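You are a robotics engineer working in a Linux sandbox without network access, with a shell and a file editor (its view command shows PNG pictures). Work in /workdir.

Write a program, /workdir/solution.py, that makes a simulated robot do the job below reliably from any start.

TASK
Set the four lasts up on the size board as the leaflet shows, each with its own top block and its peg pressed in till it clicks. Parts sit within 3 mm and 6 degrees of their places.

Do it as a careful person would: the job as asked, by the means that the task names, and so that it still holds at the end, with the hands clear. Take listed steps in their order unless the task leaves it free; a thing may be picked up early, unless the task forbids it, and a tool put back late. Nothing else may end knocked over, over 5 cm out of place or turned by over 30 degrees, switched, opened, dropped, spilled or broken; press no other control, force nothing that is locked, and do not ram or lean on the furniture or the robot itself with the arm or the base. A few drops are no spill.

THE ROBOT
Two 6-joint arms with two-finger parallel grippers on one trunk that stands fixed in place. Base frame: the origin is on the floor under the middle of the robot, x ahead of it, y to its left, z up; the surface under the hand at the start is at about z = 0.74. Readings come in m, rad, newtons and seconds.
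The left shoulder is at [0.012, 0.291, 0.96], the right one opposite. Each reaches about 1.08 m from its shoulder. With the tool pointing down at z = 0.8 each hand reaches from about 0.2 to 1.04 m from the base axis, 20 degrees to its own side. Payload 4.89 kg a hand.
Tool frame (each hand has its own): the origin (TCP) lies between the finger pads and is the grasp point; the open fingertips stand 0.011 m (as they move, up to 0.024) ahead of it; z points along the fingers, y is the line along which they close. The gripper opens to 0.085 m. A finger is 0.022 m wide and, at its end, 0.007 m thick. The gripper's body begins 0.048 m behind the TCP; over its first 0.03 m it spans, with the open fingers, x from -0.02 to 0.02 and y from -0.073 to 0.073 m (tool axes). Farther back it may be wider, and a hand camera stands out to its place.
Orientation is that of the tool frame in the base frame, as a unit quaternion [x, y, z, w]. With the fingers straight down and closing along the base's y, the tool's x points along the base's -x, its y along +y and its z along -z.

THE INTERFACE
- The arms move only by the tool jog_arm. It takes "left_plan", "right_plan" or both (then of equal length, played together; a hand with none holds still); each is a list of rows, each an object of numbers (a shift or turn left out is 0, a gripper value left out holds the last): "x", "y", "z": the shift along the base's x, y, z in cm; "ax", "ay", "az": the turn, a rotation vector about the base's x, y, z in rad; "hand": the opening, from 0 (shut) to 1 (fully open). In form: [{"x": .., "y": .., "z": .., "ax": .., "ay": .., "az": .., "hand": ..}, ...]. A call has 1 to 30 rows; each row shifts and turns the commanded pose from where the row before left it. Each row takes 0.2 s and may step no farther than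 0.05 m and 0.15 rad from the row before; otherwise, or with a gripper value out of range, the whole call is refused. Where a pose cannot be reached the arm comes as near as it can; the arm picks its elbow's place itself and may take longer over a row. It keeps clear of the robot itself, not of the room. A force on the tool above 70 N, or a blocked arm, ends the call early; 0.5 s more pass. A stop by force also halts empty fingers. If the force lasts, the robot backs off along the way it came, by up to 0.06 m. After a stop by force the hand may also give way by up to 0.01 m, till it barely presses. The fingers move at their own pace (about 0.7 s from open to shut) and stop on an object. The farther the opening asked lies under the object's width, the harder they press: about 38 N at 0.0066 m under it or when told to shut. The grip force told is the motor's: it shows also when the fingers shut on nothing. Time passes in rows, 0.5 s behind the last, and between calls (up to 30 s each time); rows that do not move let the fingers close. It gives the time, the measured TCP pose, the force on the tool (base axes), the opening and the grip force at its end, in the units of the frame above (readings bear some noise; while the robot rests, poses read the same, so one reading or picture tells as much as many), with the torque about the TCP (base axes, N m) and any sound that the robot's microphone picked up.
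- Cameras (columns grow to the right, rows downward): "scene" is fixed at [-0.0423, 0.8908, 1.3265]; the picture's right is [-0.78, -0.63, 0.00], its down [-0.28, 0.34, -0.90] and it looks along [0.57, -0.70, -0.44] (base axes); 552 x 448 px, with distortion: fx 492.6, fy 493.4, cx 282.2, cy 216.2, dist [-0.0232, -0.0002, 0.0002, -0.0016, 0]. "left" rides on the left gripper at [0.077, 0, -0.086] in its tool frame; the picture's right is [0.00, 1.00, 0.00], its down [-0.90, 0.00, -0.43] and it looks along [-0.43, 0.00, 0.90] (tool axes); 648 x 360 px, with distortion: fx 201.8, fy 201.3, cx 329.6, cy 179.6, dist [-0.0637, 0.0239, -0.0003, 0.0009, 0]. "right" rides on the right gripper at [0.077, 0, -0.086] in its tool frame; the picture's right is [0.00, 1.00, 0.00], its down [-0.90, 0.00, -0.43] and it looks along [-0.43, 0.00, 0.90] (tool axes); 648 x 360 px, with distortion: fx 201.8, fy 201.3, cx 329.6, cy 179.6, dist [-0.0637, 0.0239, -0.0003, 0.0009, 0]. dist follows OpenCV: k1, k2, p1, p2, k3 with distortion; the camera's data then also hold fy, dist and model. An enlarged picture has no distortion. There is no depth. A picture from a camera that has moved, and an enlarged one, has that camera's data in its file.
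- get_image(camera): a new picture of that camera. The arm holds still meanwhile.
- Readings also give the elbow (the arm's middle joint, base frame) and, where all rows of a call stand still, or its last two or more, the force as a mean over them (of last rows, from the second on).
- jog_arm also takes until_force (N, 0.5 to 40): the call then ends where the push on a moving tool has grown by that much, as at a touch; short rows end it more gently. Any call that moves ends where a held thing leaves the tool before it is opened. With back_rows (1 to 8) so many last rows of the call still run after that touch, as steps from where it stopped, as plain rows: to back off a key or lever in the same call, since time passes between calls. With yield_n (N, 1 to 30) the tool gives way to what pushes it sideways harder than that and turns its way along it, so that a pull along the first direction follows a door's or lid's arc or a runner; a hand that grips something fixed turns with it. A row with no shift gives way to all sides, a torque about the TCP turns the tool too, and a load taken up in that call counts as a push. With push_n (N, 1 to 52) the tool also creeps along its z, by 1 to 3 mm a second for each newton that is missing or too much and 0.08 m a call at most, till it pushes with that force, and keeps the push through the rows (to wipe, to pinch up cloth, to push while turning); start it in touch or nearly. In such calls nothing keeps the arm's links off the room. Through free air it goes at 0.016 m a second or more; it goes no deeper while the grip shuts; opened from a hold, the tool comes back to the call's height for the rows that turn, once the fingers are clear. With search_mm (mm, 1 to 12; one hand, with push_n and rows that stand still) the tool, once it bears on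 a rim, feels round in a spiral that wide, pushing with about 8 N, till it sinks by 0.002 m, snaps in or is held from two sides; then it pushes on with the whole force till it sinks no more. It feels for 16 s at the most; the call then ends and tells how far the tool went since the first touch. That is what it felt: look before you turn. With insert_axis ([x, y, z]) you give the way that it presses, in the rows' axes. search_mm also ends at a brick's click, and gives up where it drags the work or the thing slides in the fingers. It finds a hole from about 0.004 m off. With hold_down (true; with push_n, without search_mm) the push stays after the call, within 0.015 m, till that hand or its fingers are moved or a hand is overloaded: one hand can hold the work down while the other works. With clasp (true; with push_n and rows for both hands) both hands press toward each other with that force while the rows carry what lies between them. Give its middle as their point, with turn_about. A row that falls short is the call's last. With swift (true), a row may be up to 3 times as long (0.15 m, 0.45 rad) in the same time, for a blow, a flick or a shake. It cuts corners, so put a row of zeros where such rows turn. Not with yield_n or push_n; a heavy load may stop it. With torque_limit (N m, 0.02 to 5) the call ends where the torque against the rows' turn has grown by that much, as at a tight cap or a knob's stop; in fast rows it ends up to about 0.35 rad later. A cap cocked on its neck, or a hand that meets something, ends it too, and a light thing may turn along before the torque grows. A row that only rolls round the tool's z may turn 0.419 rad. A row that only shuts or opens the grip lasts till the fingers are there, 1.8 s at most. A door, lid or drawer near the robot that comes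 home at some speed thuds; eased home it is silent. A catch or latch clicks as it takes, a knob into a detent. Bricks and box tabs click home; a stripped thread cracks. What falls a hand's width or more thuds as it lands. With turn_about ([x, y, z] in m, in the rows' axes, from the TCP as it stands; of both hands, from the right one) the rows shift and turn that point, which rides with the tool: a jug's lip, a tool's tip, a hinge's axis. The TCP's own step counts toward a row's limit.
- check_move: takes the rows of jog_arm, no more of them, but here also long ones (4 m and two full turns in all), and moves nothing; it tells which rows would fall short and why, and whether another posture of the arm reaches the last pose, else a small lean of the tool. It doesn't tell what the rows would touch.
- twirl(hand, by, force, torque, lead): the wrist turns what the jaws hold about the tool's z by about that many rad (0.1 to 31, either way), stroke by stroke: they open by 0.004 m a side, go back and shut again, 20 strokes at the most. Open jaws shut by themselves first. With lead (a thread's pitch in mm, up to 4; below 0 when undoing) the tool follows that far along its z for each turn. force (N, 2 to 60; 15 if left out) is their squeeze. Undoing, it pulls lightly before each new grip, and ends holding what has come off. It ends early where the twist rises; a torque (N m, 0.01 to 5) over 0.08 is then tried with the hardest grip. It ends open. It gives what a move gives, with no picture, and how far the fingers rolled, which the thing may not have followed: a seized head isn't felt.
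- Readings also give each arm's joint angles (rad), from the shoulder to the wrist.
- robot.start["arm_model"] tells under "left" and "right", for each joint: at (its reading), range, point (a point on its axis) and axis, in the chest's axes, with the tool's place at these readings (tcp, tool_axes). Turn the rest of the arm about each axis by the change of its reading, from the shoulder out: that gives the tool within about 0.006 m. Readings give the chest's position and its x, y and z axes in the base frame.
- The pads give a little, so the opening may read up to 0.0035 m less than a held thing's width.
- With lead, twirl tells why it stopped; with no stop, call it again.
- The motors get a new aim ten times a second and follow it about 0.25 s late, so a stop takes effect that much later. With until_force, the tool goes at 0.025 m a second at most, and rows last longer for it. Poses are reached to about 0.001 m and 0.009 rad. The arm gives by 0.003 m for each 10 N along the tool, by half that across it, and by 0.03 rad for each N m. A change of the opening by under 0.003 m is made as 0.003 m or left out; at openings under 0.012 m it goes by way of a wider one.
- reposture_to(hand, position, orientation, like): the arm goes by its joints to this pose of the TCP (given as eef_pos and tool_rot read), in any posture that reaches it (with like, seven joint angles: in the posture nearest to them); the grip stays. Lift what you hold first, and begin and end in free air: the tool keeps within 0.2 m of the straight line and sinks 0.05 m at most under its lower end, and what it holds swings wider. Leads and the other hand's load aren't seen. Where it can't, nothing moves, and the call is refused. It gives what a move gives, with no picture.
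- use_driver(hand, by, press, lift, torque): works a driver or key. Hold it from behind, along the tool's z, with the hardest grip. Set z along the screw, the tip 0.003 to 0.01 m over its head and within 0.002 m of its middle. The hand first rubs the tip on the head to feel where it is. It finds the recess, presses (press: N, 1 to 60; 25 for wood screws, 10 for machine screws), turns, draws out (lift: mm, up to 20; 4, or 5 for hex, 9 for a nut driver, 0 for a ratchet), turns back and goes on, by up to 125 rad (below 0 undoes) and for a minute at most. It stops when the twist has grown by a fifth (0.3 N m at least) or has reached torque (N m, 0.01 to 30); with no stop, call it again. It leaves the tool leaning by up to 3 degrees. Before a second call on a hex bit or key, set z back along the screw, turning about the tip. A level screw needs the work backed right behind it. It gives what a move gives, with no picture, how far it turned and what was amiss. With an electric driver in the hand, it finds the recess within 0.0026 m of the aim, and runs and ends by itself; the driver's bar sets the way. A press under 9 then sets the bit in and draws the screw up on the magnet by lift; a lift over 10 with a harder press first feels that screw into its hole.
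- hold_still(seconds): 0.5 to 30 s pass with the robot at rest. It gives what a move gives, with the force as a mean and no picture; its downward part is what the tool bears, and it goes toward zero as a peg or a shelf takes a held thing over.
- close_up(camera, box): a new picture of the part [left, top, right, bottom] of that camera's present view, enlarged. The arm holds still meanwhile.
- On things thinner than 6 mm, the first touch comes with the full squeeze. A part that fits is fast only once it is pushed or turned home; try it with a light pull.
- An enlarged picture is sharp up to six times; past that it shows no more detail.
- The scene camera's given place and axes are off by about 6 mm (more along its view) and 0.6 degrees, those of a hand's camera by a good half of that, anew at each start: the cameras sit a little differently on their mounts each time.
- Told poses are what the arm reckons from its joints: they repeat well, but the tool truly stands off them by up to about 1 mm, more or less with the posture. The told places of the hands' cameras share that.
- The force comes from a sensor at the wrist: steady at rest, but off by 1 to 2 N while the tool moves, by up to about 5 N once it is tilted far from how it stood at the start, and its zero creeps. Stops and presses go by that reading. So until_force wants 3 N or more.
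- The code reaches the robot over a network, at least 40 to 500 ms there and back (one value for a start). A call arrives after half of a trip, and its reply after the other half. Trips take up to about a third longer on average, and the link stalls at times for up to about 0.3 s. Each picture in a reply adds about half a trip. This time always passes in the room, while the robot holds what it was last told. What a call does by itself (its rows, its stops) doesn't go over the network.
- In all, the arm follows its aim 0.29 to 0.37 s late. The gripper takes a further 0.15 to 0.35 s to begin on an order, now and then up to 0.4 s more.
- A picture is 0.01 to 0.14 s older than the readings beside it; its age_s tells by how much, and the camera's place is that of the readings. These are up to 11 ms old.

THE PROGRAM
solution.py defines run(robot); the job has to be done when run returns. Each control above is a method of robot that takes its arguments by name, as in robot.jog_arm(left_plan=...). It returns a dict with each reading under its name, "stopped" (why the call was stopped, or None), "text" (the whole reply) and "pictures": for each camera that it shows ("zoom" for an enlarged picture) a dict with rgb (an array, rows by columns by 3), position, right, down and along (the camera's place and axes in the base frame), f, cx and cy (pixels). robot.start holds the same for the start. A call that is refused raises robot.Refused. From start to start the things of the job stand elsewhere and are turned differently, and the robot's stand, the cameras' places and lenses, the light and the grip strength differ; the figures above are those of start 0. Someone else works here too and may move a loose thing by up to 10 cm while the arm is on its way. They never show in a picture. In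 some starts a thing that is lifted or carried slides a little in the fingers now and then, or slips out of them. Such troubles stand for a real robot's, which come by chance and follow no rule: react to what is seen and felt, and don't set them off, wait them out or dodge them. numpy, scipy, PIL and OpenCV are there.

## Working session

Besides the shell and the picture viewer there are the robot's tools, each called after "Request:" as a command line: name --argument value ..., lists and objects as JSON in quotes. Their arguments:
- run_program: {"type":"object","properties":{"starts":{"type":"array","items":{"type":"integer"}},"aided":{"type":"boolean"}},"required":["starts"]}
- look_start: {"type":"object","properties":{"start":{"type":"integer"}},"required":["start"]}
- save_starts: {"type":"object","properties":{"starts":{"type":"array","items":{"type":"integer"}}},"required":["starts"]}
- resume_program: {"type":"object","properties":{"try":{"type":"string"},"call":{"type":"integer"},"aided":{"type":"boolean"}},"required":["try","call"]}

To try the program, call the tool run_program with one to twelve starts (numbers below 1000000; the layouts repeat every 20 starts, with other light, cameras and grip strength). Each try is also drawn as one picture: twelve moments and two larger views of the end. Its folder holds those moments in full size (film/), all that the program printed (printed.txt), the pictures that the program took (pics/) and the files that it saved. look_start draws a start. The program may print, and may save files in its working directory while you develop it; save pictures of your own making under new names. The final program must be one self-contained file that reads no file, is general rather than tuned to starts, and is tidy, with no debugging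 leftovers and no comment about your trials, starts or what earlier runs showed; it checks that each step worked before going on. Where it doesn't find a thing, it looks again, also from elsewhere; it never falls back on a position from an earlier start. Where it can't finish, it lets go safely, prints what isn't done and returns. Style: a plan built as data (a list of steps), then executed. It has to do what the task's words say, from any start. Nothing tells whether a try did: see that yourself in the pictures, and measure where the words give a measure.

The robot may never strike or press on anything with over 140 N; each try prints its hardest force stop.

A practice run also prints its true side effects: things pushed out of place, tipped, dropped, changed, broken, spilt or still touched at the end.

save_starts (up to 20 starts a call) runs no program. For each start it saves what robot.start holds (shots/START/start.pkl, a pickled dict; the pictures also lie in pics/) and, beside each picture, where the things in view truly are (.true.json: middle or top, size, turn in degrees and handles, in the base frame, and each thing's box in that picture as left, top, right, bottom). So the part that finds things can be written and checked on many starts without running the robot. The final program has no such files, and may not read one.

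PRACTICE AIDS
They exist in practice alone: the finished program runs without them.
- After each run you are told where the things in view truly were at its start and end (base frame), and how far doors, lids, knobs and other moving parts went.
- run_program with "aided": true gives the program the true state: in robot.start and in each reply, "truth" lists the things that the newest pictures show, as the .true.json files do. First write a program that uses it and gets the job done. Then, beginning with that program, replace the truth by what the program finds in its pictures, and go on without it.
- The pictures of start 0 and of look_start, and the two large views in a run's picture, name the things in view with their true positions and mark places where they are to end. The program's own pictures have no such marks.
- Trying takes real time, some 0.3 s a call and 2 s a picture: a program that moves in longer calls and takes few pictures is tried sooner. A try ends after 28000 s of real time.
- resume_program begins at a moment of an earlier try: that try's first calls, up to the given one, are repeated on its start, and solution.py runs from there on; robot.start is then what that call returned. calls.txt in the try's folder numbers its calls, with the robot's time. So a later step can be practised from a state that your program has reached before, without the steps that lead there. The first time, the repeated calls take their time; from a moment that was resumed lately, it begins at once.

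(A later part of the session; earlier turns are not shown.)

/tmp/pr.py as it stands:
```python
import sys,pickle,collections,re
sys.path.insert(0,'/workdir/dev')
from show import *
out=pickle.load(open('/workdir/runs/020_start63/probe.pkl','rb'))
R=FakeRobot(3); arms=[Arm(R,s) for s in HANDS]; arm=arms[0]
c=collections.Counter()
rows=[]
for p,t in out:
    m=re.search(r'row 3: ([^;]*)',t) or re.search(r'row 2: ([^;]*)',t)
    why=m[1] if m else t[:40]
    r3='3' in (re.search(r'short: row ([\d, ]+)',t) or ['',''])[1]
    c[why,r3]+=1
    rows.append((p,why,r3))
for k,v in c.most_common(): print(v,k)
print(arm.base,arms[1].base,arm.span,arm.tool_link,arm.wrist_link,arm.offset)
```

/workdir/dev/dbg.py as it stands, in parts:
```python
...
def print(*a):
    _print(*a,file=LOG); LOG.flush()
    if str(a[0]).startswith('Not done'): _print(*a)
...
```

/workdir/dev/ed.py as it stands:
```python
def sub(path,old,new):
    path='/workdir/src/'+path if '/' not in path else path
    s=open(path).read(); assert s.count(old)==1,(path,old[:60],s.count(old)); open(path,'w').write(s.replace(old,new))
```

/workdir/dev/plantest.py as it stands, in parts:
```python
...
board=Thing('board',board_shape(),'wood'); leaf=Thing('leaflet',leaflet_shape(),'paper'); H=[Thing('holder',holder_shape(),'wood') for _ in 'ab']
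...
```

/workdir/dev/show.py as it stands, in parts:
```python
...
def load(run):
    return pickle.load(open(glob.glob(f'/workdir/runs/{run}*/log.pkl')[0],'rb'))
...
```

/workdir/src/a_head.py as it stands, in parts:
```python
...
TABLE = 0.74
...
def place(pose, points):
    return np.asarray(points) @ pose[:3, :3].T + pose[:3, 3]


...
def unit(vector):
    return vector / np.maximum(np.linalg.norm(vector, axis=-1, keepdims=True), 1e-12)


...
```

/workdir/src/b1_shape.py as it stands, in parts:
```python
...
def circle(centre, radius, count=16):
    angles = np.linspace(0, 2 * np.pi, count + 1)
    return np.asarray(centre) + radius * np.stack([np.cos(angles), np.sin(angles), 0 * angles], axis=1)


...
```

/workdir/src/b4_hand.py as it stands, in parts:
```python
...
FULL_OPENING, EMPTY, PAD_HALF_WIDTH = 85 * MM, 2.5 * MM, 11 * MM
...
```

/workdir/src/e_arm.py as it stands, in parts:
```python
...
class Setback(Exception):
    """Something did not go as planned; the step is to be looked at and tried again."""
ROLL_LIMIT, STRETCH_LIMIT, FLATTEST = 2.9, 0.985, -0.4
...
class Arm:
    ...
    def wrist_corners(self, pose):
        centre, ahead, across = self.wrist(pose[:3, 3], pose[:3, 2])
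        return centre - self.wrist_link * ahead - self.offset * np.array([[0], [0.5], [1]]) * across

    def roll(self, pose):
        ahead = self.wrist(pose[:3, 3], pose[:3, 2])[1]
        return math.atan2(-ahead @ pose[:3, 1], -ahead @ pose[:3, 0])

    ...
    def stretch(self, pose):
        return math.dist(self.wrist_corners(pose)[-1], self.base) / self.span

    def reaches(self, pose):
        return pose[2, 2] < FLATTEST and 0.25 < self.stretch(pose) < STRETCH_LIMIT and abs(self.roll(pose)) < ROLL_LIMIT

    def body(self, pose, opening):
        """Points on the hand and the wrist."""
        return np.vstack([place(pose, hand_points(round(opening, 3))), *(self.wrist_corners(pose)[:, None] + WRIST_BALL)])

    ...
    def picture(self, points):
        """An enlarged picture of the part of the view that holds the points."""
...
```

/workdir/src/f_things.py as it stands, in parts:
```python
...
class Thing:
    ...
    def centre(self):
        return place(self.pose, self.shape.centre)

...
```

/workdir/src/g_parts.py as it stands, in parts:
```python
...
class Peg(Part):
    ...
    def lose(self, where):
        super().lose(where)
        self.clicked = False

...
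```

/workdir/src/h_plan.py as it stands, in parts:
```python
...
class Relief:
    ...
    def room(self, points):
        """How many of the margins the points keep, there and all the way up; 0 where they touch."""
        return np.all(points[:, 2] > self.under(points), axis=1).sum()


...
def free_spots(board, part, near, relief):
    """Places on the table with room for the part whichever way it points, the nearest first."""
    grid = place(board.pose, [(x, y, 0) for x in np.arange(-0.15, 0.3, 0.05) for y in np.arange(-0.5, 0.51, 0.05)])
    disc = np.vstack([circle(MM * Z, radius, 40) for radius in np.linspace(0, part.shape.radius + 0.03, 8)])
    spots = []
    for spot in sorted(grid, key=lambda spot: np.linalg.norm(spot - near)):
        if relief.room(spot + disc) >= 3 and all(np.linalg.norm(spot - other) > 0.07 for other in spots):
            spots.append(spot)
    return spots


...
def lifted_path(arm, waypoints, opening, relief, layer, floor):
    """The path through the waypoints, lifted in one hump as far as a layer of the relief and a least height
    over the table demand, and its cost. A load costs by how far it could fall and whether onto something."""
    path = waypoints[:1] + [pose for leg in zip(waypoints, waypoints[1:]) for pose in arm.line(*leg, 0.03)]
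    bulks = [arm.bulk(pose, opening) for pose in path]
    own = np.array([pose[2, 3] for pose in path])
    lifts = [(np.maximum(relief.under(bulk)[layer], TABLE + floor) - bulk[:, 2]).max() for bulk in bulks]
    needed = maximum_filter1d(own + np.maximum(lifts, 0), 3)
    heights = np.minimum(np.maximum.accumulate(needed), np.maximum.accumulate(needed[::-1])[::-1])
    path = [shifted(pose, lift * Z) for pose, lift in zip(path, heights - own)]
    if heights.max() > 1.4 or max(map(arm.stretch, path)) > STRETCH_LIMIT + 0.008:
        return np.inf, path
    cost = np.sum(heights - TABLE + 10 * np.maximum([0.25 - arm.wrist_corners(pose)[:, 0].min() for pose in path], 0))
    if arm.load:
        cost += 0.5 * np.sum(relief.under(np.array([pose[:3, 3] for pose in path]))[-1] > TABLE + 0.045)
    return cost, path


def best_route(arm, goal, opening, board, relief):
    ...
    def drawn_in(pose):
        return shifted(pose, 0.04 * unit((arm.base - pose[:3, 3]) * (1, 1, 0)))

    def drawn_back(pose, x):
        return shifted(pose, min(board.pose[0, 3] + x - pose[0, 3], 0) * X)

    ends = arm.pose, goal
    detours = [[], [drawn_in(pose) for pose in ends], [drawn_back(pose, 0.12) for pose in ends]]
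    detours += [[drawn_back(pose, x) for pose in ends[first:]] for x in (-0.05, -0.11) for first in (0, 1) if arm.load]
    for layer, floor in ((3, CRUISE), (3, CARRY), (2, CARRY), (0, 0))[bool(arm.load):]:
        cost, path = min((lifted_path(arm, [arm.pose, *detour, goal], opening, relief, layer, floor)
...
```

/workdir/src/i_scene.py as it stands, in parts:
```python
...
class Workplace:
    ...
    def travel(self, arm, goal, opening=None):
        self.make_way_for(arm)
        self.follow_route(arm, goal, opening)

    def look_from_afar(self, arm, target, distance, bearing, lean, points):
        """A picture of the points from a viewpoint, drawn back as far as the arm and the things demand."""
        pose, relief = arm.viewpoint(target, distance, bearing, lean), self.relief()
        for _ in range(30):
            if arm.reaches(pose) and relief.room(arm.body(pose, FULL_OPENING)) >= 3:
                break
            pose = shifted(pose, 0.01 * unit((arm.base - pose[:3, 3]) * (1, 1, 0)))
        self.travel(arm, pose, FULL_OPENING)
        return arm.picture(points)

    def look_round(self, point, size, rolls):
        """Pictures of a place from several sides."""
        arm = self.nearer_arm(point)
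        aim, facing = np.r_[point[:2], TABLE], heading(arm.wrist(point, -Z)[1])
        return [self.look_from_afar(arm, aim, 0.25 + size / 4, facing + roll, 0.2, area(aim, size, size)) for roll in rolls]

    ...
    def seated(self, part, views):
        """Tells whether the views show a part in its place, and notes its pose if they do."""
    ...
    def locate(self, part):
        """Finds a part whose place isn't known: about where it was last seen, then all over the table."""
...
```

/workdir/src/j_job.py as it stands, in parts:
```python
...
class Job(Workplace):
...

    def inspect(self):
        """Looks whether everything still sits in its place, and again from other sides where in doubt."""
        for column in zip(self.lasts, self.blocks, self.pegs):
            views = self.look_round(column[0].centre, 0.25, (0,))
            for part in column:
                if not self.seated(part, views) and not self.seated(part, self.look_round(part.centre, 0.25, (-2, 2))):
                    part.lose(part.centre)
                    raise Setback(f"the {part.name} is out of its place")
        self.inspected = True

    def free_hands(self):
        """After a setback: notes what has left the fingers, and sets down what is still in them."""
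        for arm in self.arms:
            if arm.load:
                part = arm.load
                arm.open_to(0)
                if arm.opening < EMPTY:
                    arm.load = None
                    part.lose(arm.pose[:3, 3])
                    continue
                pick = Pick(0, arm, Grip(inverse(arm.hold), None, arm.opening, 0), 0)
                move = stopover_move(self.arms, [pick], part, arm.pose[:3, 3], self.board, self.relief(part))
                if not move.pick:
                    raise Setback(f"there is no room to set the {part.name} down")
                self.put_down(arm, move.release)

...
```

```bash
cd /workdir && cat >> /tmp/pr.py <<'EOF'
import matplotlib
EOF
sed -i '$d' /tmp/pr.py; cat >> /tmp/pr.py <<'EOF'
def feats(p):
    w=p[:3,3]-arm.tool_link*p[:3,2]
    return dict(wown=np.linalg.norm((w-arm.base)[:2]),woth=np.linalg.norm((w-arms[1].base)[:2]),wx=w[0],tx=p[0,3],town=np.linalg.norm((p[:3,3]-arm.base)[:2]),toth=np.linalg.norm((p[:3,3]-arms[1].base)[:2]),st=arm.stretch(p),wy=w[1],ty=p[1,3],z=p[2,3],cx=arm.wrist_corners(p)[:,0].min())
F=[feats(p) for p,_,_ in rows]; bad=np.array([r for _,_,r in rows])
def test(name,rule):
    ok=np.array([rule(f) for f in F]); print(name,'missed',(ok&bad).sum(),'overcautious',(~ok&~bad).sum(),'ok',(ok&~bad).sum())
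    for f,r,o,b in zip(F,rows,ok,bad):
        if o and b: print('   ',r[1][:30],{k:round(v,2) for k,v in f.items()})
test('a',lambda f:f['wown']>0.29 and f['woth']>0.38 and f['wx']>0.15 and f['tx']>0.2 and f['town']>0.2 and f['toth']>0.28)
test('b',lambda f:min(f['wown'],f['woth']-0.08,f['town']+0.05,f['toth'])>0.3 and min(f['wx'],f['tx'])>0.2)
test('c',lambda f:min(f['wown'],f['town'])>0.29 and min(f['woth'],f['toth'])>0.38 and min(f['wx'],f['tx'])>0.2)
test('d',lambda f:f['wown']>0.29 and f['woth']>0.38 and f['wx']>0.17 and f['tx']>0.3)
EOF
python3 /tmp/pr.py
```

```text
670 ('every row is in reach', False)
98 ('joint 3 at its end (1 is at the shoulder)', True)
54 ("the arm would meet the robot's body", True)
40 ('the arm would meet the other arm', True)
35 ('joint 3 at its end (1 is at the shoulder)', False)
3 ('joint 6 at its end (1 is at the shoulder)', True)
[0.0601 0.4199 0.96  ] [ 0.0601 -0.4201  0.96  ] 0.8170532569688215 0.24203615 0.09998888000000004 -0.13400747999999998
a missed 19 overcautious 213 ok 492
    joint 3 at its end (1 is at th {'wown': np.float64(0.84), 'woth': np.float64(0.76), 'wx': np.float64(0.74), 'tx': np.float64(0.53), 'town': np.float64(0.69), 'toth': np.float64(0.57), 'st': np.float64(0.96), 'wy': np.float64(-0.07), 'ty': np.float64(-0.09), 'z': np.float64(0.9), 'cx': np.float64(0.69)}
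    the arm would meet the robot's {'wown': np.float64(0.41), 'woth': np.float64(0.97), 'wx': np.float64(0.47), 'tx': np.float64(0.42), 'town': np.float64(0.43), 'toth': np.float64(1.14), 'st': np.float64(0.4), 'wy': np.float64(0.45), 'ty': np.float64(0.66), 'z': np.float64(1.02), 'cx': np.float64(0.33)}
    joint 3 at its end (1 is at th {'wown': np.float64(0.85), 'woth': np.float64(0.65), 'wx': np.float64(0.66), 'tx': np.float64(0.51), 'town': np.float64(0.65), 'toth': np.float64(0.59), 'st': np.float64(0.97), 'wy': np.float64(-0.17), 'ty': np.float64(-0.04), 'z': np.float64(0.9), 'cx': np.float64(0.62)}
    joint 3 at its end (1 is at th {'wown': np.float64(0.87), 'woth': np.float64(0.45), 'wx': np.float64(0.5), 'tx': np.float64(0.43), 'town': np.float64(0.94), 'toth': np.float64(0.37), 'st': np.float64(0.97), 'wy': np.float64(-0.33), 'ty': np.float64(-0.45), 'z': np.float64(0.98), 'cx': np.float64(0.44)}
    joint 3 at its end (1 is at th {'wown': np.float64(0.84), 'woth': np.float64(0.56), 'wx': np.float64(0.59), 'tx': np.float64(0.4), 'town': np.float64(0.78), 'toth': np.float64(0.36), 'st': np.float64(0.93), 'wy': np.float64(-0.24), 'ty': np.float64(-0.28), 'z': np.float64(0.84), 'cx': np.float64(0.53)}
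    joint 3 at its end (1 is at th {'wown': np.float64(0.77), 'woth': np.float64(0.41), 'wx': np.float64(0.44), 'tx': np.float64(0.33), 'town': np.float64(0.77), 'toth': np.float64(0.3), 'st': np.float64(0.81), 'wy': np.float64(-0.25), 'ty': np.float64(-0.3), 'z': np.float64(0.76), 'cx': np.float64(0.37)}
    joint 3 at its end (1 is at th {'wown': np.float64(0.73), 'woth': np.float64(0.42), 'wx': np.float64(0.42), 'tx': np.float64(0.33), 'town': np.float64(0.57), 'toth': np.float64(0.43), 'st': np.float64(0.85), 'wy': np.float64(-0.22), 'ty': np.float64(-0.08), 'z': np.float64(0.97), 'cx': np.float64(0.37)}
    joint 3 at its end (1 is at th {'wown': np.float64(0.9), 'woth': np.float64(0.43), 'wx': np.float64(0.49), 'tx': np.float64(0.49), 'town': np.float64(0.91), 'toth': np.float64(0.43), 'st': np.float64(0.98), 'wy': np.float64(-0.38), 'ty': np.float64(-0.39), 'z': np.float64(0.83), 'cx': np.float64(0.43)}
    joint 3 at its end (1 is at th {'wown': np.float64(0.81), 'woth': np.float64(0.42), 'wx': np.float64(0.45), 'tx': np.float64(0.45), 'town': np.float64(0.81), 'toth': np.float64(0.42), 'st': np.float64(0.94), 'wy': np.float64(-0.29), 'ty': np.float64(-0.29), 'z': np.float64(1.05), 'cx': np.float64(0.39)}
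    joint 3 at its end (1 is at th {'wown': np.float64(0.91), 'woth': np.float64(0.63), 'wx': np.float64(0.67), 'tx': np.float64(0.54), 'town': np.float64(0.94), 'toth': np.float64(0.48), 'st': np.float64(0.97), 'wy': np.float64(-0.25), 'ty': np.float64(-0.38), 'z': np.float64(0.8), 'cx': np.float64(0.59)}
    joint 3 at its end (1 is at th {'wown': np.float64(0.73), 'woth': np.float64(0.63), 'wx': np.float64(0.59), 'tx': np.float64(0.44), 'town': np.float64(0.55), 'toth': np.float64(0.59), 'st': np.float64(0.9), 'wy': np.float64(-0.08), 'ty': np.float64(0.03), 'z': np.float64(1.07), 'cx': np.float64(0.54)}
    joint 3 at its end (1 is at th {'wown': np.float64(0.69), 'woth': np.float64(0.61), 'wx': np.float64(0.55), 'tx': np.float64(0.41), 'town': np.float64(0.52), 'toth': np.float64(0.58), 'st': np.float64(0.87), 'wy': np.float64(-0.07), 'ty': np.float64(0.04), 'z': np.float64(1.09), 'cx': np.float64(0.5)}
    joint 3 at its end (1 is at th {'wown': np.float64(0.91), 'woth': np.float64(0.47), 'wx': np.float64(0.53), 'tx': np.float64(0.53), 'town': np.float64(0.91), 'toth': np.float64(0.47), 'st': np.float64(0.98), 'wy': np.float64(-0.36), 'ty': np.float64(-0.36), 'z': np.float64(0.8), 'cx': np.float64(0.47)}
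    joint 3 at its end (1 is at th {'wown': np.float64(0.75), 'woth': np.float64(0.68), 'wx': np.float64(0.64), 'tx': np.float64(0.43), 'town': np.float64(0.61), 'toth': np.float64(0.51), 'st': np.float64(0.89), 'wy': np.float64(-0.06), 'ty': np.float64(-0.07), 'z': np.float64(1.01), 'cx': np.float64(0.59)}
    joint 3 at its end (1 is at th {'wown': np.float64(0.77), 'woth': np.float64(0.83), 'wx': np.float64(0.74), 'tx': np.float64(0.53), 'town': np.float64(0.59), 'toth': np.float64(0.67), 'st': np.float64(0.93), 'wy': np.float64(0.06), 'ty': np.float64(0.05), 'z': np.float64(1.03), 'cx': np.float64(0.7)}
    joint 3 at its end (1 is at th {'wown': np.float64(0.86), 'woth': np.float64(0.4), 'wx': np.float64(0.46), 'tx': np.float64(0.46), 'town': np.float64(0.86), 'toth': np.float64(0.4), 'st': np.float64(0.98), 'wy': np.float64(-0.34), 'ty': np.float64(-0.34), 'z': np.float64(1.0), 'cx': np.float64(0.4)}
    joint 3 at its end (1 is at th {'wown': np.float64(0.84), 'woth': np.float64(0.53), 'wx': np.float64(0.56), 'tx': np.float64(0.46), 'town': np.float64(0.76), 'toth': np.float64(0.45), 'st': np.float64(0.95), 'wy': np.float64(-0.25), 'ty': np.float64(-0.22), 'z': np.float64(0.95), 'cx': np.float64(0.49)}
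    joint 3 at its end (1 is at th {'wown': np.float64(0.67), 'woth': np.float64(0.47), 'wx': np.float64(0.43), 'tx': np.float64(0.28), 'town': np.float64(0.53), 'toth': np.float64(0.43), 'st': np.float64(0.85), 'wy': np.float64(-0.14), 'ty': np.float64(-0.06), 'z': np.float64(1.1), 'cx': np.float64(0.38)}
    joint 3 at its end (1 is at th {'wown': np.float64(0.79), 'woth': np.float64(0.38), 'wx': np.float64(0.42), 'tx': np.float64(0.36), 'town': np.float64(0.76), 'toth': np.float64(0.34), 'st': np.float64(0.87), 'wy': np.float64(-0.29), 'ty': np.float64(-0.28), 'z': np.float64(0.92), 'cx': np.float64(0.36)}
b missed 18 overcautious 242 ok 463
    joint 3 at its end (1 is at th {'wown': np.float64(0.84), 'woth': np.float64(0.76), 'wx': np.float64(0.74), 'tx': np.float64(0.53), 'town': np.float64(0.69), 'toth': np.float64(0.57), 'st': np.float64(0.96), 'wy': np.float64(-0.07), 'ty': np.float64(-0.09), 'z': np.float64(0.9), 'cx': np.float64(0.69)}
    the arm would meet the robot's {'wown': np.float64(0.41), 'woth': np.float64(0.97), 'wx': np.float64(0.47), 'tx': np.float64(0.42), 'town': np.float64(0.43), 'toth': np.float64(1.14), 'st': np.float64(0.4), 'wy': np.float64(0.45), 'ty': np.float64(0.66), 'z': np.float64(1.02), 'cx': np.float64(0.33)}
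    joint 3 at its end (1 is at th {'wown': np.float64(0.85), 'woth': np.float64(0.65), 'wx': np.float64(0.66), 'tx': np.float64(0.51), 'town': np.float64(0.65), 'toth': np.float64(0.59), 'st': np.float64(0.97), 'wy': np.float64(-0.17), 'ty': np.float64(-0.04), 'z': np.float64(0.9), 'cx': np.float64(0.62)}
    joint 3 at its end (1 is at th {'wown': np.float64(0.87), 'woth': np.float64(0.45), 'wx': np.float64(0.5), 'tx': np.float64(0.43), 'town': np.float64(0.94), 'toth': np.float64(0.37), 'st': np.float64(0.97), 'wy': np.float64(-0.33), 'ty': np.float64(-0.45), 'z': np.float64(0.98), 'cx': np.float64(0.44)}
    joint 3 at its end (1 is at th {'wown': np.float64(0.84), 'woth': np.float64(0.56), 'wx': np.float64(0.59), 'tx': np.float64(0.4), 'town': np.float64(0.78), 'toth': np.float64(0.36), 'st': np.float64(0.93), 'wy': np.float64(-0.24), 'ty': np.float64(-0.28), 'z': np.float64(0.84), 'cx': np.float64(0.53)}
    joint 3 at its end (1 is at th {'wown': np.float64(0.73), 'woth': np.float64(0.42), 'wx': np.float64(0.42), 'tx': np.float64(0.33), 'town': np.float64(0.57), 'toth': np.float64(0.43), 'st': np.float64(0.85), 'wy': np.float64(-0.22), 'ty': np.float64(-0.08), 'z': np.float64(0.97), 'cx': np.float64(0.37)}
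    joint 3 at its end (1 is at th {'wown': np.float64(0.9), 'woth': np.float64(0.43), 'wx': np.float64(0.49), 'tx': np.float64(0.49), 'town': np.float64(0.91), 'toth': np.float64(0.43), 'st': np.float64(0.98), 'wy': np.float64(-0.38), 'ty': np.float64(-0.39), 'z': np.float64(0.83), 'cx': np.float64(0.43)}
    joint 3 at its end (1 is at th {'wown': np.float64(0.81), 'woth': np.float64(0.42), 'wx': np.float64(0.45), 'tx': np.float64(0.45), 'town': np.float64(0.81), 'toth': np.float64(0.42), 'st': np.float64(0.94), 'wy': np.float64(-0.29), 'ty': np.float64(-0.29), 'z': np.float64(1.05), 'cx': np.float64(0.39)}
    joint 3 at its end (1 is at th {'wown': np.float64(0.91), 'woth': np.float64(0.63), 'wx': np.float64(0.67), 'tx': np.float64(0.54), 'town': np.float64(0.94), 'toth': np.float64(0.48), 'st': np.float64(0.97), 'wy': np.float64(-0.25), 'ty': np.float64(-0.38), 'z': np.float64(0.8), 'cx': np.float64(0.59)}
    joint 3 at its end (1 is at th {'wown': np.float64(0.73), 'woth': np.float64(0.63), 'wx': np.float64(0.59), 'tx': np.float64(0.44), 'town': np.float64(0.55), 'toth': np.float64(0.59), 'st': np.float64(0.9), 'wy': np.float64(-0.08), 'ty': np.float64(0.03), 'z': np.float64(1.07), 'cx': np.float64(0.54)}
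    joint 3 at its end (1 is at th {'wown': np.float64(0.69), 'woth': np.float64(0.61), 'wx': np.float64(0.55), 'tx': np.float64(0.41), 'town': np.float64(0.52), 'toth': np.float64(0.58), 'st': np.float64(0.87), 'wy': np.float64(-0.07), 'ty': np.float64(0.04), 'z': np.float64(1.09), 'cx': np.float64(0.5)}
    joint 3 at its end (1 is at th {'wown': np.float64(0.91), 'woth': np.float64(0.47), 'wx': np.float64(0.53), 'tx': np.float64(0.53), 'town': np.float64(0.91), 'toth': np.float64(0.47), 'st': np.float64(0.98), 'wy': np.float64(-0.36), 'ty': np.float64(-0.36), 'z': np.float64(0.8), 'cx': np.float64(0.47)}
    joint 3 at its end (1 is at th {'wown': np.float64(0.75), 'woth': np.float64(0.68), 'wx': np.float64(0.64), 'tx': np.float64(0.43), 'town': np.float64(0.61), 'toth': np.float64(0.51), 'st': np.float64(0.89), 'wy': np.float64(-0.06), 'ty': np.float64(-0.07), 'z': np.float64(1.01), 'cx': np.float64(0.59)}
    joint 3 at its end (1 is at th {'wown': np.float64(0.77), 'woth': np.float64(0.83), 'wx': np.float64(0.74), 'tx': np.float64(0.53), 'town': np.float64(0.59), 'toth': np.float64(0.67), 'st': np.float64(0.93), 'wy': np.float64(0.06), 'ty': np.float64(0.05), 'z': np.float64(1.03), 'cx': np.float64(0.7)}
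    joint 3 at its end (1 is at th {'wown': np.float64(0.86), 'woth': np.float64(0.4), 'wx': np.float64(0.46), 'tx': np.float64(0.46), 'town': np.float64(0.86), 'toth': np.float64(0.4), 'st': np.float64(0.98), 'wy': np.float64(-0.34), 'ty': np.float64(-0.34), 'z': np.float64(1.0), 'cx': np.float64(0.4)}
    joint 3 at its end (1 is at th {'wown': np.float64(0.84), 'woth': np.float64(0.53), 'wx': np.float64(0.56), 'tx': np.float64(0.46), 'town': np.float64(0.76), 'toth': np.float64(0.45), 'st': np.float64(0.95), 'wy': np.float64(-0.25), 'ty': np.float64(-0.22), 'z': np.float64(0.95), 'cx': np.float64(0.49)}
    joint 3 at its end (1 is at th {'wown': np.float64(0.67), 'woth': np.float64(0.47), 'wx': np.float64(0.43), 'tx': np.float64(0.28), 'town': np.float64(0.53), 'toth': np.float64(0.43), 'st': np.float64(0.85), 'wy': np.float64(-0.14), 'ty': np.float64(-0.06), 'z': np.float64(1.1), 'cx': np.float64(0.38)}
    joint 3 at its end (1 is at th {'wown': np.float64(0.79), 'woth': np.float64(0.38), 'wx': np.float64(0.42), 'tx': np.float64(0.36), 'town': np.float64(0.76), 'toth': np.float64(0.34), 'st': np.float64(0.87), 'wy': np.float64(-0.29), 'ty': np.float64(-0.28), 'z': np.float64(0.92), 'cx': np.float64(0.36)}
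c missed 15 overcautious 259 ok 446
    joint 3 at its end (1 is at th {'wown': np.float64(0.84), 'woth': np.float64(0.76), 'wx': np.float64(0.74), 'tx': np.float64(0.53), 'town': np.float64(0.69), 'toth': np.float64(0.57), 'st': np.float64(0.96), 'wy': np.float64(-0.07), 'ty': np.float64(-0.09), 'z': np.float64(0.9), 'cx': np.float64(0.69)}
    the arm would meet the robot's {'wown': np.float64(0.41), 'woth': np.float64(0.97), 'wx': np.float64(0.47), 'tx': np.float64(0.42), 'town': np.float64(0.43), 'toth': np.float64(1.14), 'st': np.float64(0.4), 'wy': np.float64(0.45), 'ty': np.float64(0.66), 'z': np.float64(1.02), 'cx': np.float64(0.33)}
    joint 3 at its end (1 is at th {'wown': np.float64(0.85), 'woth': np.float64(0.65), 'wx': np.float64(0.66), 'tx': np.float64(0.51), 'town': np.float64(0.65), 'toth': np.float64(0.59), 'st': np.float64(0.97), 'wy': np.float64(-0.17), 'ty': np.float64(-0.04), 'z': np.float64(0.9), 'cx': np.float64(0.62)}
    joint 3 at its end (1 is at th {'wown': np.float64(0.73), 'woth': np.float64(0.42), 'wx': np.float64(0.42), 'tx': np.float64(0.33), 'town': np.float64(0.57), 'toth': np.float64(0.43), 'st': np.float64(0.85), 'wy': np.float64(-0.22), 'ty': np.float64(-0.08), 'z': np.float64(0.97), 'cx': np.float64(0.37)}
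    joint 3 at its end (1 is at th {'wown': np.float64(0.9), 'woth': np.float64(0.43), 'wx': np.float64(0.49), 'tx': np.float64(0.49), 'town': np.float64(0.91), 'toth': np.float64(0.43), 'st': np.float64(0.98), 'wy': np.float64(-0.38), 'ty': np.float64(-0.39), 'z': np.float64(0.83), 'cx': np.float64(0.43)}
    joint 3 at its end (1 is at th {'wown': np.float64(0.81), 'woth': np.float64(0.42), 'wx': np.float64(0.45), 'tx': np.float64(0.45), 'town': np.float64(0.81), 'toth': np.float64(0.42), 'st': np.float64(0.94), 'wy': np.float64(-0.29), 'ty': np.float64(-0.29), 'z': np.float64(1.05), 'cx': np.float64(0.39)}
    joint 3 at its end (1 is at th {'wown': np.float64(0.91), 'woth': np.float64(0.63), 'wx': np.float64(0.67), 'tx': np.float64(0.54), 'town': np.float64(0.94), 'toth': np.float64(0.48), 'st': np.float64(0.97), 'wy': np.float64(-0.25), 'ty': np.float64(-0.38), 'z': np.float64(0.8), 'cx': np.float64(0.59)}
    joint 3 at its end (1 is at th {'wown': np.float64(0.73), 'woth': np.float64(0.63), 'wx': np.float64(0.59), 'tx': np.float64(0.44), 'town': np.float64(0.55), 'toth': np.float64(0.59), 'st': np.float64(0.9), 'wy': np.float64(-0.08), 'ty': np.float64(0.03), 'z': np.float64(1.07), 'cx': np.float64(0.54)}
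    joint 3 at its end (1 is at th {'wown': np.float64(0.69), 'woth': np.float64(0.61), 'wx': np.float64(0.55), 'tx': np.float64(0.41), 'town': np.float64(0.52), 'toth': np.float64(0.58), 'st': np.float64(0.87), 'wy': np.float64(-0.07), 'ty': np.float64(0.04), 'z': np.float64(1.09), 'cx': np.float64(0.5)}
    joint 3 at its end (1 is at th {'wown': np.float64(0.91), 'woth': np.float64(0.47), 'wx': np.float64(0.53), 'tx': np.float64(0.53), 'town': np.float64(0.91), 'toth': np.float64(0.47), 'st': np.float64(0.98), 'wy': np.float64(-0.36), 'ty': np.float64(-0.36), 'z': np.float64(0.8), 'cx': np.float64(0.47)}
    joint 3 at its end (1 is at th {'wown': np.float64(0.75), 'woth': np.float64(0.68), 'wx': np.float64(0.64), 'tx': np.float64(0.43), 'town': np.float64(0.61), 'toth': np.float64(0.51), 'st': np.float64(0.89), 'wy': np.float64(-0.06), 'ty': np.float64(-0.07), 'z': np.float64(1.01), 'cx': np.float64(0.59)}
    joint 3 at its end (1 is at th {'wown': np.float64(0.77), 'woth': np.float64(0.83), 'wx': np.float64(0.74), 'tx': np.float64(0.53), 'town': np.float64(0.59), 'toth': np.float64(0.67), 'st': np.float64(0.93), 'wy': np.float64(0.06), 'ty': np.float64(0.05), 'z': np.float64(1.03), 'cx': np.float64(0.7)}
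    joint 3 at its end (1 is at th {'wown': np.float64(0.86), 'woth': np.float64(0.4), 'wx': np.float64(0.46), 'tx': np.float64(0.46), 'town': np.float64(0.86), 'toth': np.float64(0.4), 'st': np.float64(0.98), 'wy': np.float64(-0.34), 'ty': np.float64(-0.34), 'z': np.float64(1.0), 'cx': np.float64(0.4)}
    joint 3 at its end (1 is at th {'wown': np.float64(0.84), 'woth': np.float64(0.53), 'wx': np.float64(0.56), 'tx': np.float64(0.46), 'town': np.float64(0.76), 'toth': np.float64(0.45), 'st': np.float64(0.95), 'wy': np.float64(-0.25), 'ty': np.float64(-0.22), 'z': np.float64(0.95), 'cx': np.float64(0.49)}
    joint 3 at its end (1 is at th {'wown': np.float64(0.67), 'woth': np.float64(0.47), 'wx': np.float64(0.43), 'tx': np.float64(0.28), 'town': np.float64(0.53), 'toth': np.float64(0.43), 'st': np.float64(0.85), 'wy': np.float64(-0.14), 'ty': np.float64(-0.06), 'z': np.float64(1.1), 'cx': np.float64(0.38)}
d missed 18 overcautious 288 ok 417
    joint 3 at its end (1 is at th {'wown': np.float64(0.84), 'woth': np.float64(0.76), 'wx': np.float64(0.74), 'tx': np.float64(0.53), 'town': np.float64(0.69), 'toth': np.float64(0.57), 'st': np.float64(0.96), 'wy': np.float64(-0.07), 'ty': np.float64(-0.09), 'z': np.float64(0.9), 'cx': np.float64(0.69)}
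    the arm would meet the robot's {'wown': np.float64(0.41), 'woth': np.float64(0.97), 'wx': np.float64(0.47), 'tx': np.float64(0.42), 'town': np.float64(0.43), 'toth': np.float64(1.14), 'st': np.float64(0.4), 'wy': np.float64(0.45), 'ty': np.float64(0.66), 'z': np.float64(1.02), 'cx': np.float64(0.33)}
    joint 3 at its end (1 is at th {'wown': np.float64(0.85), 'woth': np.float64(0.65), 'wx': np.float64(0.66), 'tx': np.float64(0.51), 'town': np.float64(0.65), 'toth': np.float64(0.59), 'st': np.float64(0.97), 'wy': np.float64(-0.17), 'ty': np.float64(-0.04), 'z': np.float64(0.9), 'cx': np.float64(0.62)}
    joint 3 at its end (1 is at th {'wown': np.float64(0.87), 'woth': np.float64(0.45), 'wx': np.float64(0.5), 'tx': np.float64(0.43), 'town': np.float64(0.94), 'toth': np.float64(0.37), 'st': np.float64(0.97), 'wy': np.float64(-0.33), 'ty': np.float64(-0.45), 'z': np.float64(0.98), 'cx': np.float64(0.44)}
    joint 3 at its end (1 is at th {'wown': np.float64(0.84), 'woth': np.float64(0.56), 'wx': np.float64(0.59), 'tx': np.float64(0.4), 'town': np.float64(0.78), 'toth': np.float64(0.36), 'st': np.float64(0.93), 'wy': np.float64(-0.24), 'ty': np.float64(-0.28), 'z': np.float64(0.84), 'cx': np.float64(0.53)}
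    joint 3 at its end (1 is at th {'wown': np.float64(0.77), 'woth': np.float64(0.41), 'wx': np.float64(0.44), 'tx': np.float64(0.33), 'town': np.float64(0.77), 'toth': np.float64(0.3), 'st': np.float64(0.81), 'wy': np.float64(-0.25), 'ty': np.float64(-0.3), 'z': np.float64(0.76), 'cx': np.float64(0.37)}
    joint 3 at its end (1 is at th {'wown': np.float64(0.73), 'woth': np.float64(0.42), 'wx': np.float64(0.42), 'tx': np.float64(0.33), 'town': np.float64(0.57), 'toth': np.float64(0.43), 'st': np.float64(0.85), 'wy': np.float64(-0.22), 'ty': np.float64(-0.08), 'z': np.float64(0.97), 'cx': np.float64(0.37)}
    joint 3 at its end (1 is at th {'wown': np.float64(0.9), 'woth': np.float64(0.43), 'wx': np.float64(0.49), 'tx': np.float64(0.49), 'town': np.float64(0.91), 'toth': np.float64(0.43), 'st': np.float64(0.98), 'wy': np.float64(-0.38), 'ty': np.float64(-0.39), 'z': np.float64(0.83), 'cx': np.float64(0.43)}
    joint 3 at its end (1 is at th {'wown': np.float64(0.81), 'woth': np.float64(0.42), 'wx': np.float64(0.45), 'tx': np.float64(0.45), 'town': np.float64(0.81), 'toth': np.float64(0.42), 'st': np.float64(0.94), 'wy': np.float64(-0.29), 'ty': np.float64(-0.29), 'z': np.float64(1.05), 'cx': np.float64(0.39)}
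    joint 3 at its end (1 is at th {'wown': np.float64(0.91), 'woth': np.float64(0.63), 'wx': np.float64(0.67), 'tx': np.float64(0.54), 'town': np.float64(0.94), 'toth': np.float64(0.48), 'st': np.float64(0.97), 'wy': np.float64(-0.25), 'ty': np.float64(-0.38), 'z': np.float64(0.8), 'cx': np.float64(0.59)}
    joint 3 at its end (1 is at th {'wown': np.float64(0.73), 'woth': np.float64(0.63), 'wx': np.float64(0.59), 'tx': np.float64(0.44), 'town': np.float64(0.55), 'toth': np.float64(0.59), 'st': np.float64(0.9), 'wy': np.float64(-0.08), 'ty': np.float64(0.03), 'z': np.float64(1.07), 'cx': np.float64(0.54)}
    joint 3 at its end (1 is at th {'wown': np.float64(0.69), 'woth': np.float64(0.61), 'wx': np.float64(0.55), 'tx': np.float64(0.41), 'town': np.float64(0.52), 'toth': np.float64(0.58), 'st': np.float64(0.87), 'wy': np.float64(-0.07), 'ty': np.float64(0.04), 'z': np.float64(1.09), 'cx': np.float64(0.5)}
    joint 3 at its end (1 is at th {'wown': np.float64(0.91), 'woth': np.float64(0.47), 'wx': np.float64(0.53), 'tx': np.float64(0.53), 'town': np.float64(0.91), 'toth': np.float64(0.47), 'st': np.float64(0.98), 'wy': np.float64(-0.36), 'ty': np.float64(-0.36), 'z': np.float64(0.8), 'cx': np.float64(0.47)}
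    joint 3 at its end (1 is at th {'wown': np.float64(0.75), 'woth': np.float64(0.68), 'wx': np.float64(0.64), 'tx': np.float64(0.43), 'town': np.float64(0.61), 'toth': np.float64(0.51), 'st': np.float64(0.89), 'wy': np.float64(-0.06), 'ty': np.float64(-0.07), 'z': np.float64(1.01), 'cx': np.float64(0.59)}
    joint 3 at its end (1 is at th {'wown': np.float64(0.77), 'woth': np.float64(0.83), 'wx': np.float64(0.74), 'tx': np.float64(0.53), 'town': np.float64(0.59), 'toth': np.float64(0.67), 'st': np.float64(0.93), 'wy': np.float64(0.06), 'ty': np.float64(0.05), 'z': np.float64(1.03), 'cx': np.float64(0.7)}
    joint 3 at its end (1 is at th {'wown': np.float64(0.86), 'woth': np.float64(0.4), 'wx': np.float64(0.46), 'tx': np.float64(0.46), 'town': np.float64(0.86), 'toth': np.float64(0.4), 'st': np.float64(0.98), 'wy': np.float64(-0.34), 'ty': np.float64(-0.34), 'z': np.float64(1.0), 'cx': np.float64(0.4)}
    joint 3 at its end (1 is at th {'wown': np.float64(0.84), 'woth': np.float64(0.53), 'wx': np.float64(0.56), 'tx': np.float64(0.46), 'town': np.float64(0.76), 'toth': np.float64(0.45), 'st': np.float64(0.95), 'wy': np.float64(-0.25), 'ty': np.float64(-0.22), 'z': np.float64(0.95), 'cx': np.float64(0.49)}
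    joint 3 at its end (1 is at th {'wown': np.float64(0.79), 'woth': np.float64(0.38), 'wx': np.float64(0.42), 'tx': np.float64(0.36), 'town': np.float64(0.76), 'toth': np.float64(0.34), 'st': np.float64(0.87), 'wy': np.float64(-0.29), 'ty': np.float64(-0.28), 'z': np.float64(0.92), 'cx': np.float64(0.36)}
```

```bash
cd /workdir && cat > /tmp/e1.py <<'EOF'
import sys; sys.path.insert(0,'dev')
from ed import sub
sub('e_arm.py','''    def reaches(self, pose):
        return pose[2, 2] < FLATTEST and 0.25 < self.stretch(pose) < STRETCH_LIMIT and abs(self.roll(pose)) < ROLL_LIMIT
''','''    def intrusion(self, pose):
        """How far the wrist or the hand lies in the space that the robot needs for its trunk and shoulders."""
        hand, own, other = pose[:2, 3], self.base[:2], self.base[:2] * (1, -1)
        wrist = hand - self.tool_link * pose[:2, 2]
        return max(0, 0.17 - wrist[0], 0.29 - math.dist(wrist, own), 0.38 - math.dist(wrist, other),
                   0.22 - hand[0], 0.22 - math.dist(hand, own), 0.3 - math.dist(hand, other))

    def reaches(self, pose):
        return (pose[2, 2] < FLATTEST and not self.intrusion(pose)
                and self.stretch(pose) < STRETCH_LIMIT and abs(self.roll(pose)) < ROLL_LIMIT)
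''')
sub('h_plan.py','''    cost = np.sum(heights - TABLE + 10 * np.maximum([0.25 - arm.wrist_corners(pose)[:, 0].min() for pose in path], 0))
''','''    cost = np.sum(heights - TABLE) + 50 * sum(map(arm.intrusion, path))
''')
sub('h_plan.py','''    def drawn_back(pose, x):
        return shifted(pose, min(board.pose[0, 3] + x - pose[0, 3], 0) * X)

    ends = arm.pose, goal
    detours = [[], [drawn_in(pose) for pose in ends], [drawn_back(pose, 0.12) for pose in ends]]
    detours += [[drawn_back(pose, x) for pose in ends[first:]] for x in (-0.05, -0.11) for first in (0, 1) if arm.load]
''','''    def within(pose, near, far):
        return shifted(pose, (np.clip(pose[0, 3] - board.pose[0, 3], near, far) + board.pose[0, 3] - pose[0, 3]) * X)

    ends = arm.pose, goal
    detours = [[], [drawn_in(pose) for pose in ends], [within(pose, -0.03, 0.12) for pose in ends]]
    if arm.load:
        detours += [[within(pose, -1, x) for pose in ends[first:]] for x in (-0.05, -0.11) for first in (0, 1)]
''')
sub('h_plan.py','for x in np.arange(-0.15, 0.3, 0.05)','for x in np.arange(-0.1, 0.3, 0.05)')
sub('i_scene.py','''        """A picture of the points from a viewpoint, drawn back as far as the arm and the things demand."""
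        pose, relief = arm.viewpoint(target, distance, bearing, lean), self.relief()
        for _ in range(30):
            if arm.reaches(pose) and relief.room(arm.body(pose, FULL_OPENING)) >= 3:
                break
            pose = shifted(pose, 0.01 * unit((arm.base - pose[:3, 3]) * (1, 1, 0)))
        self.travel(arm, pose, FULL_OPENING)
        return arm.picture(points)
''','''        """A picture of the points from a viewpoint, or from as near to it as the arm and the things allow."""
        viewpoint, relief = arm.viewpoint(target, distance, bearing, lean), self.relief()
        for radius in np.arange(0, 0.4, 0.015):
            for pose in (shifted(viewpoint, offset) for offset in circle(0 * Z, radius)):
                if arm.reaches(pose) and relief.room(arm.body(pose, FULL_OPENING)) >= 3:
                    self.travel(arm, pose, FULL_OPENING)
                    return arm.picture(points)
        raise Setback(f"the {arm.side} hand has no place to look from")
''')
EOF
python3 /tmp/e1.py; cat dev/plantest.py dev/falltest.py; sed -n 6,40p dev/show.py; python3 - <<'EOF'
import pickle,glob,numpy as np
for d in sorted(glob.glob('/workdir/runs/018*')):
    L=pickle.load(open(d+'/log.pkl','rb')); print(d[-2:],L[-1]['poses'][0][:3,3].round(3),end='; ')
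EOF
```

```text
exec(open('dev/lib.py').read())
def scene(n):
    P=pickle.load(open('/workdir/dev/prep.pkl','rb'))[n]['P']; return P
board=Thing('board',board_shape(),'wood'); leaf=Thing('leaflet',leaflet_shape(),'paper'); H=[Thing('holder',holder_shape(),'wood') for _ in 'ab']
L=[Last(c,board) for c in COLOURS]; Bk=[Block(c,l) for c,l in zip(COLOURS,L)]; Pg=[Peg(c,b) for c,b in zip(COLOURS,Bk)]
things=[board,leaf]+H+L+Bk+Pg
import os
cache=pickle.load(open('dev/poses.pkl','rb')) if os.path.exists('dev/poses.pkl') else {}
for n in map(int,sys.argv[1:]):
    if n not in cache:
        S,V,P=survey_set(n); board.pose=P['board']; known=[board]
        for t in [leaf]+L+H+Bk+Pg:
            def allowed(p):
                c=place(p,t.shape.centre); l=place(inverse(board.pose),c)[:2]
                return np.all(l>TABLE_LOW-0.1)&np.all(l<TABLE_HIGH) and not any(k.name==t.name and np.linalg.norm(k.centre-c)<0.05 for k in known)
            t.pose=t.search([v for v in V if (v.tag=='leaflet')==(t.name=='leaflet')],known,[shifted(r,TABLE*Z) for r in t.rests],allowed).pose; known.append(t)
        cache[n]=[t.pose for t in things]; pickle.dump(cache,open('dev/poses.pkl','wb'))
    for t,p in zip(things,cache[n]): t.pose=p
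    R=FakeRobot(n); arms=[Arm(R,h) for h in HANDS]; o=[]; t0=time.time()
    for p in L+Bk+Pg:
        rel=Relief(board,[t for t in things if t is not p]); ch=picks(arms,p,p.pose,rel); m=best_move(ch,[(p.base.pose@r,0) for r in p.releases()],rel); tag=''
        if m.cost>5:
            m2=stopover_move(arms,ch,p,p.centre,board,rel)
            if m2.cost<m.cost: m=m2; tag='*'
        nm=p.name[0]+p.name.split()[-1][0].upper()
        if not m.pick: o.append(nm+' NONE')
        elif m.cost>2.9 or tag: g=m.pick.grip; o.append('%s%s%s%.1f/%d/%d%s'%(tag,nm,m.pick.arm.side[0],m.cost,np.degrees(angle_between((p.pose@g.onto)[:3,2],-Z)),np.degrees(angle_between((m.release@g.held)[:3,2],-Z)),'w%.0f'%(g.width*1000)+('' if 0 else 'k' if g.onto is not g.held and abs(g.onto-g.held).max()>0.01 else '')))
        p.pose=p.base.pose@p.seat
    print(n,'%.1fs'%(time.time()-t0),*o,flush=True)
import sys; sys.path.insert(0,'/workdir/dev'); sys.path.insert(0,'/tmp')
from state import *
cache=pickle.load(open('/workdir/dev/poses.pkl','rb'))
def settle(part,pose):
    P=part.shape.points-part.shape.centre; d=-pose[2,:3]
    for step in np.r_[np.full(200,0.02),np.full(100,0.003)]:
        q=P[np.argmax(P@d)]; d=unit(d-step*unit(q-(q@d)*d))
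    rest=max(part.rests+part.falls,key=lambda r:-r[2,:3]@d)
    R=swing(pose[:3,:3]@rest[2,:3],Z)@pose[:3,:3]
    return shifted(on_table(part.shape,R),np.r_[place(pose,part.shape.centre)[:2],TABLE])
def plan_for(job,part):
    rel=job.relief(part); ch=picks(job.arms,part,part.pose,rel)
    m=d=best_move(ch,part.goals(),rel)
    if d.cost>5: m=min(d,stopover_move(job.arms,ch,part,part.centre,job.board,rel),key=cost_of)
    if not m.pick: return None,'NONE(%d)'%len(ch)
    g=m.pick.grip
    return (m if m is not d else None),'[%s %.0f %s%.0f %d/%d%s]'%(m.pick.arm.side[0],m.cost,'XYZ'[np.argmax(abs(g.held[:3,1]))] if abs(g.held[:3,1]).max()>0.98 else '?',g.width*1000,*np.degrees([angle_between((part.pose@g.onto)[:3,2],-Z),angle_between((m.release@g.held)[:3,2],-Z)]),' D' if m is d else ' z%.1f'%m.release[2,2])
for seed in range(int(sys.argv[1]),int(sys.argv[2])):
    rng=np.random.default_rng(seed); n=20+seed%20; job=Job(FakeRobot(n))
    for t,p in zip([job.board,job.leaflet]+job.holders+job.parts,cache[n]): t.pose=p
    k=rng.integers(8); part=job.parts[k]
    for p in job.parts[:k]: p.pose=p.home
    a,b=part.centre,place(part.home,part.shape.centre); rel=job.relief(part); c=rng.integers(len(part.falls))
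    while True:
        u=rng.random(); spot=(a*u+b*(1-u)+rng.normal(size=3)*0.03)*(1,1,0)+TABLE*Z
        part.pose=frame(spot,turn(rng.random()*6.3*Z))@on_table(part.shape,part.falls[c][:3,:3])
        if rel.room(part.points+MM*Z): break
    t=time.time(); out=[]
    for _ in range(5):
        m,s=plan_for(job,part); out.append(s)
        if not m: break
        part.pose=settle(part,m.release)
    print(seed,part.name.replace('top ',''),c,spot[:2].round(2),*out,'%.0fs'%(time.time()-t),flush=True)
SH={}
def shape_of(name):
    if name not in SH:
        c=name.split()[0]
        SH[name]=board_shape() if name=='board' else leaflet_shape() if name=='leaflet' else holder_shape() if 'holder' in name else last_shape(c) if 'last' in name else block_shape(c) if 'block' in name else peg_shape(c)
    return SH[name]
NAMES=['board','leaflet']+[c+' last' for c in COLOURS]+['peg holder']*2+[c+' top block' for c in COLOURS]+[c+' peg' for c in COLOURS]
def load(run):
    return pickle.load(open(glob.glob(f'/workdir/runs/{run}*/log.pkl')[0],'rb'))
def view_of(r):
    p=dict(r['pic']); p['rgb']=cv2.imdecode(p['rgb'],1); v=View(p,r['mount'],r['balance']); v.tool=r['tool']; v.fingers=finger_boxes(r['opening']); return v
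def things_of(r,without=()):
    out=[]
    for n,p in zip(NAMES,r['poses']):
        if p is not None and n not in without:
            t=Thing(n,shape_of(n),None); t.pose=p; out.append(t)
    return out
if __name__=='__main__':
    L=load(sys.argv[1]); ims=[]; plain='plain' in sys.argv
    for a in sys.argv[2:]:
        if not a.isdigit(): continue
        r=L[int(a)]; v=view_of(r)
        im=draw(v,[] if plain else [(shape_of(n),q) for _,n,p,q in r['fits']])
        cv2.putText(im,a,(5,20),0,0.7,(255,255,255),2); ims.append(im)
    mont(ims,'/workdir/pics/a.png',2 if len(ims)<=6 else 3,1.0 if len(ims)<=6 else 0.75)
41 [ 0.465 -0.059  0.74 ]; 42 [0.464 0.042 0.74 ]; 45 [0.464 0.041 0.74 ]; 48 [ 0.565 -0.01   0.74 ]; 49 [0.614 0.04  0.74 ]; 50 [0.615 0.09  0.74 ]; 52 [0.465 0.041 0.74 ]; 53 [0.564 0.088 0.74 ]; 54 [ 0.465 -0.01   0.74 ]; 58 [0.464 0.041 0.74 ]; 
```

```bash
cd /workdir && cat > /tmp/e2.py <<'EOF'
import sys; sys.path.insert(0,'dev')
from ed import sub
sub('h_plan.py','''    def within(pose, near, far):
        return shifted(pose, (np.clip(pose[0, 3] - board.pose[0, 3], near, far) + board.pose[0, 3] - pose[0, 3]) * X)

    ends = arm.pose, goal
    detours = [[], [drawn_in(pose) for pose in ends], [within(pose, -0.03, 0.12) for pose in ends]]
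    if arm.load:
        detours += [[within(pose, -1, x) for pose in ends[first:]] for x in (-0.05, -0.11) for first in (0, 1)]
''','''    def within(pose, near, far):
        return shifted(pose, (np.clip(pose[0, 3], near, far) - pose[0, 3]) * X)

    ends, edge = (arm.pose, goal), board.pose[0, 3]
    detours = [[], [drawn_in(pose) for pose in ends], [within(pose, 0.45, edge + 0.12) for pose in ends]]
    if arm.load:
        detours += [[within(pose, 0, edge - gap) for pose in ends[first:]] for gap in (0.05, 0.11) for first in (0, 1)]
''')
sub('j_job.py','''    def inspect(self):
        """Looks whether everything still sits in its place, and again from other sides where in doubt."""
        for column in zip(self.lasts, self.blocks, self.pegs):
            views = self.look_round(column[0].centre, 0.25, (0,))
            for part in column:
                if not self.seated(part, views) and not self.seated(part, self.look_round(part.centre, 0.25, (-2, 2))):
                    part.lose(part.centre)
                    raise Setback(f"the {part.name} is out of its place")
        self.inspected = True
''','''    def look_over(self, last):
        """Looks whether a last and what is on it still sit in their places, and from other sides where in doubt."""
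        stack = [part for part in self.parts if part.colour == last.colour and part.fitted]
        views = self.look_round(last.centre, 0.25, (0,))
        for level, part in enumerate(stack):
            if not self.seated(part, views) and not self.seated(part, self.look_round(part.centre, 0.25, (-2, 2))):
                print(f"The {part.name} is out of its place.")
                for upper in stack[level:]:
                    upper.lose(upper.centre)
                break

    def inspect(self):
        for last in self.lasts:
            self.look_over(last)
        self.inspected = True

    def recover(self, part, where):
        """Finds a part that has slipped out of the fingers, and looks over what it may have hit."""
        part.lose(where)
        self.locate(part)
        for last in self.lasts:
            if last.fitted and min(math.dist(last.centre[:2], point[:2]) for point in (where, part.centre)) < 0.15:
                self.look_over(last)
''')
sub('j_job.py','''                    part.lose(arm.pose[:3, 3])
                    continue
''','''                    self.recover(part, arm.pose[:3, 3])
                    continue
''')
EOF
python3 /tmp/e2.py; grep -h -B6 "left the tool" runs/01[1-9]*/dbg.txt | grep -E "^==|STOP" | cut -c1-170 | sed 's/STOP.*\[/STOP [/' | tail -60
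```

```text
== yellow last left cost 1.7 tilt 0 cam h w 50 [0.94 0.46 0.76] t 177.1 call 87
  STOP [0.94 0.46 0.84] t 200.7
== yellow last left cost 1.7 tilt 0 cam h w 50 [0.94 0.46 0.76] t 212.1 call 102
  STOP [0.94 0.46 0.84] t 228.5
== yellow last right cost 0.6 tilt 0 cam t w 50 [0.47 0.28 0.76] t 184.2 call 88
  STOP [0.49 0.25 0.9 ] t 213.4
== yellow last left cost 0.7 tilt 0 cam h w 50 [0.69 0.25 0.76] t 153.3 call 76
  STOP [0.67 0.04 0.88] t 173.9
== blue top block left cost 0.9 tilt 0 cam h w 35 [0.91 0.49 0.76] t 281.5 call 134
  STOP [0.85 0.34 0.9 ] t 306.1
== yellow top block right cost 6.8 tilt 31 cam t w 33 [ 1.   -0.16  0.76] t 296.6 call 151
  STOP [ 0.85 -0.22  0.82] t 323.4
== blue last right cost 1.1 tilt 14 cam h w 54 [ 0.66 -0.16  0.76] t 128.6 call 58
  STOP [0.68 0.05 0.81] t 157.9
== yellow last left cost 0.7 tilt 0 cam h w 50 [0.68 0.33 0.76] t 176.7 call 78
  STOP [0.67 0.14 0.9 ] t 194.8
```

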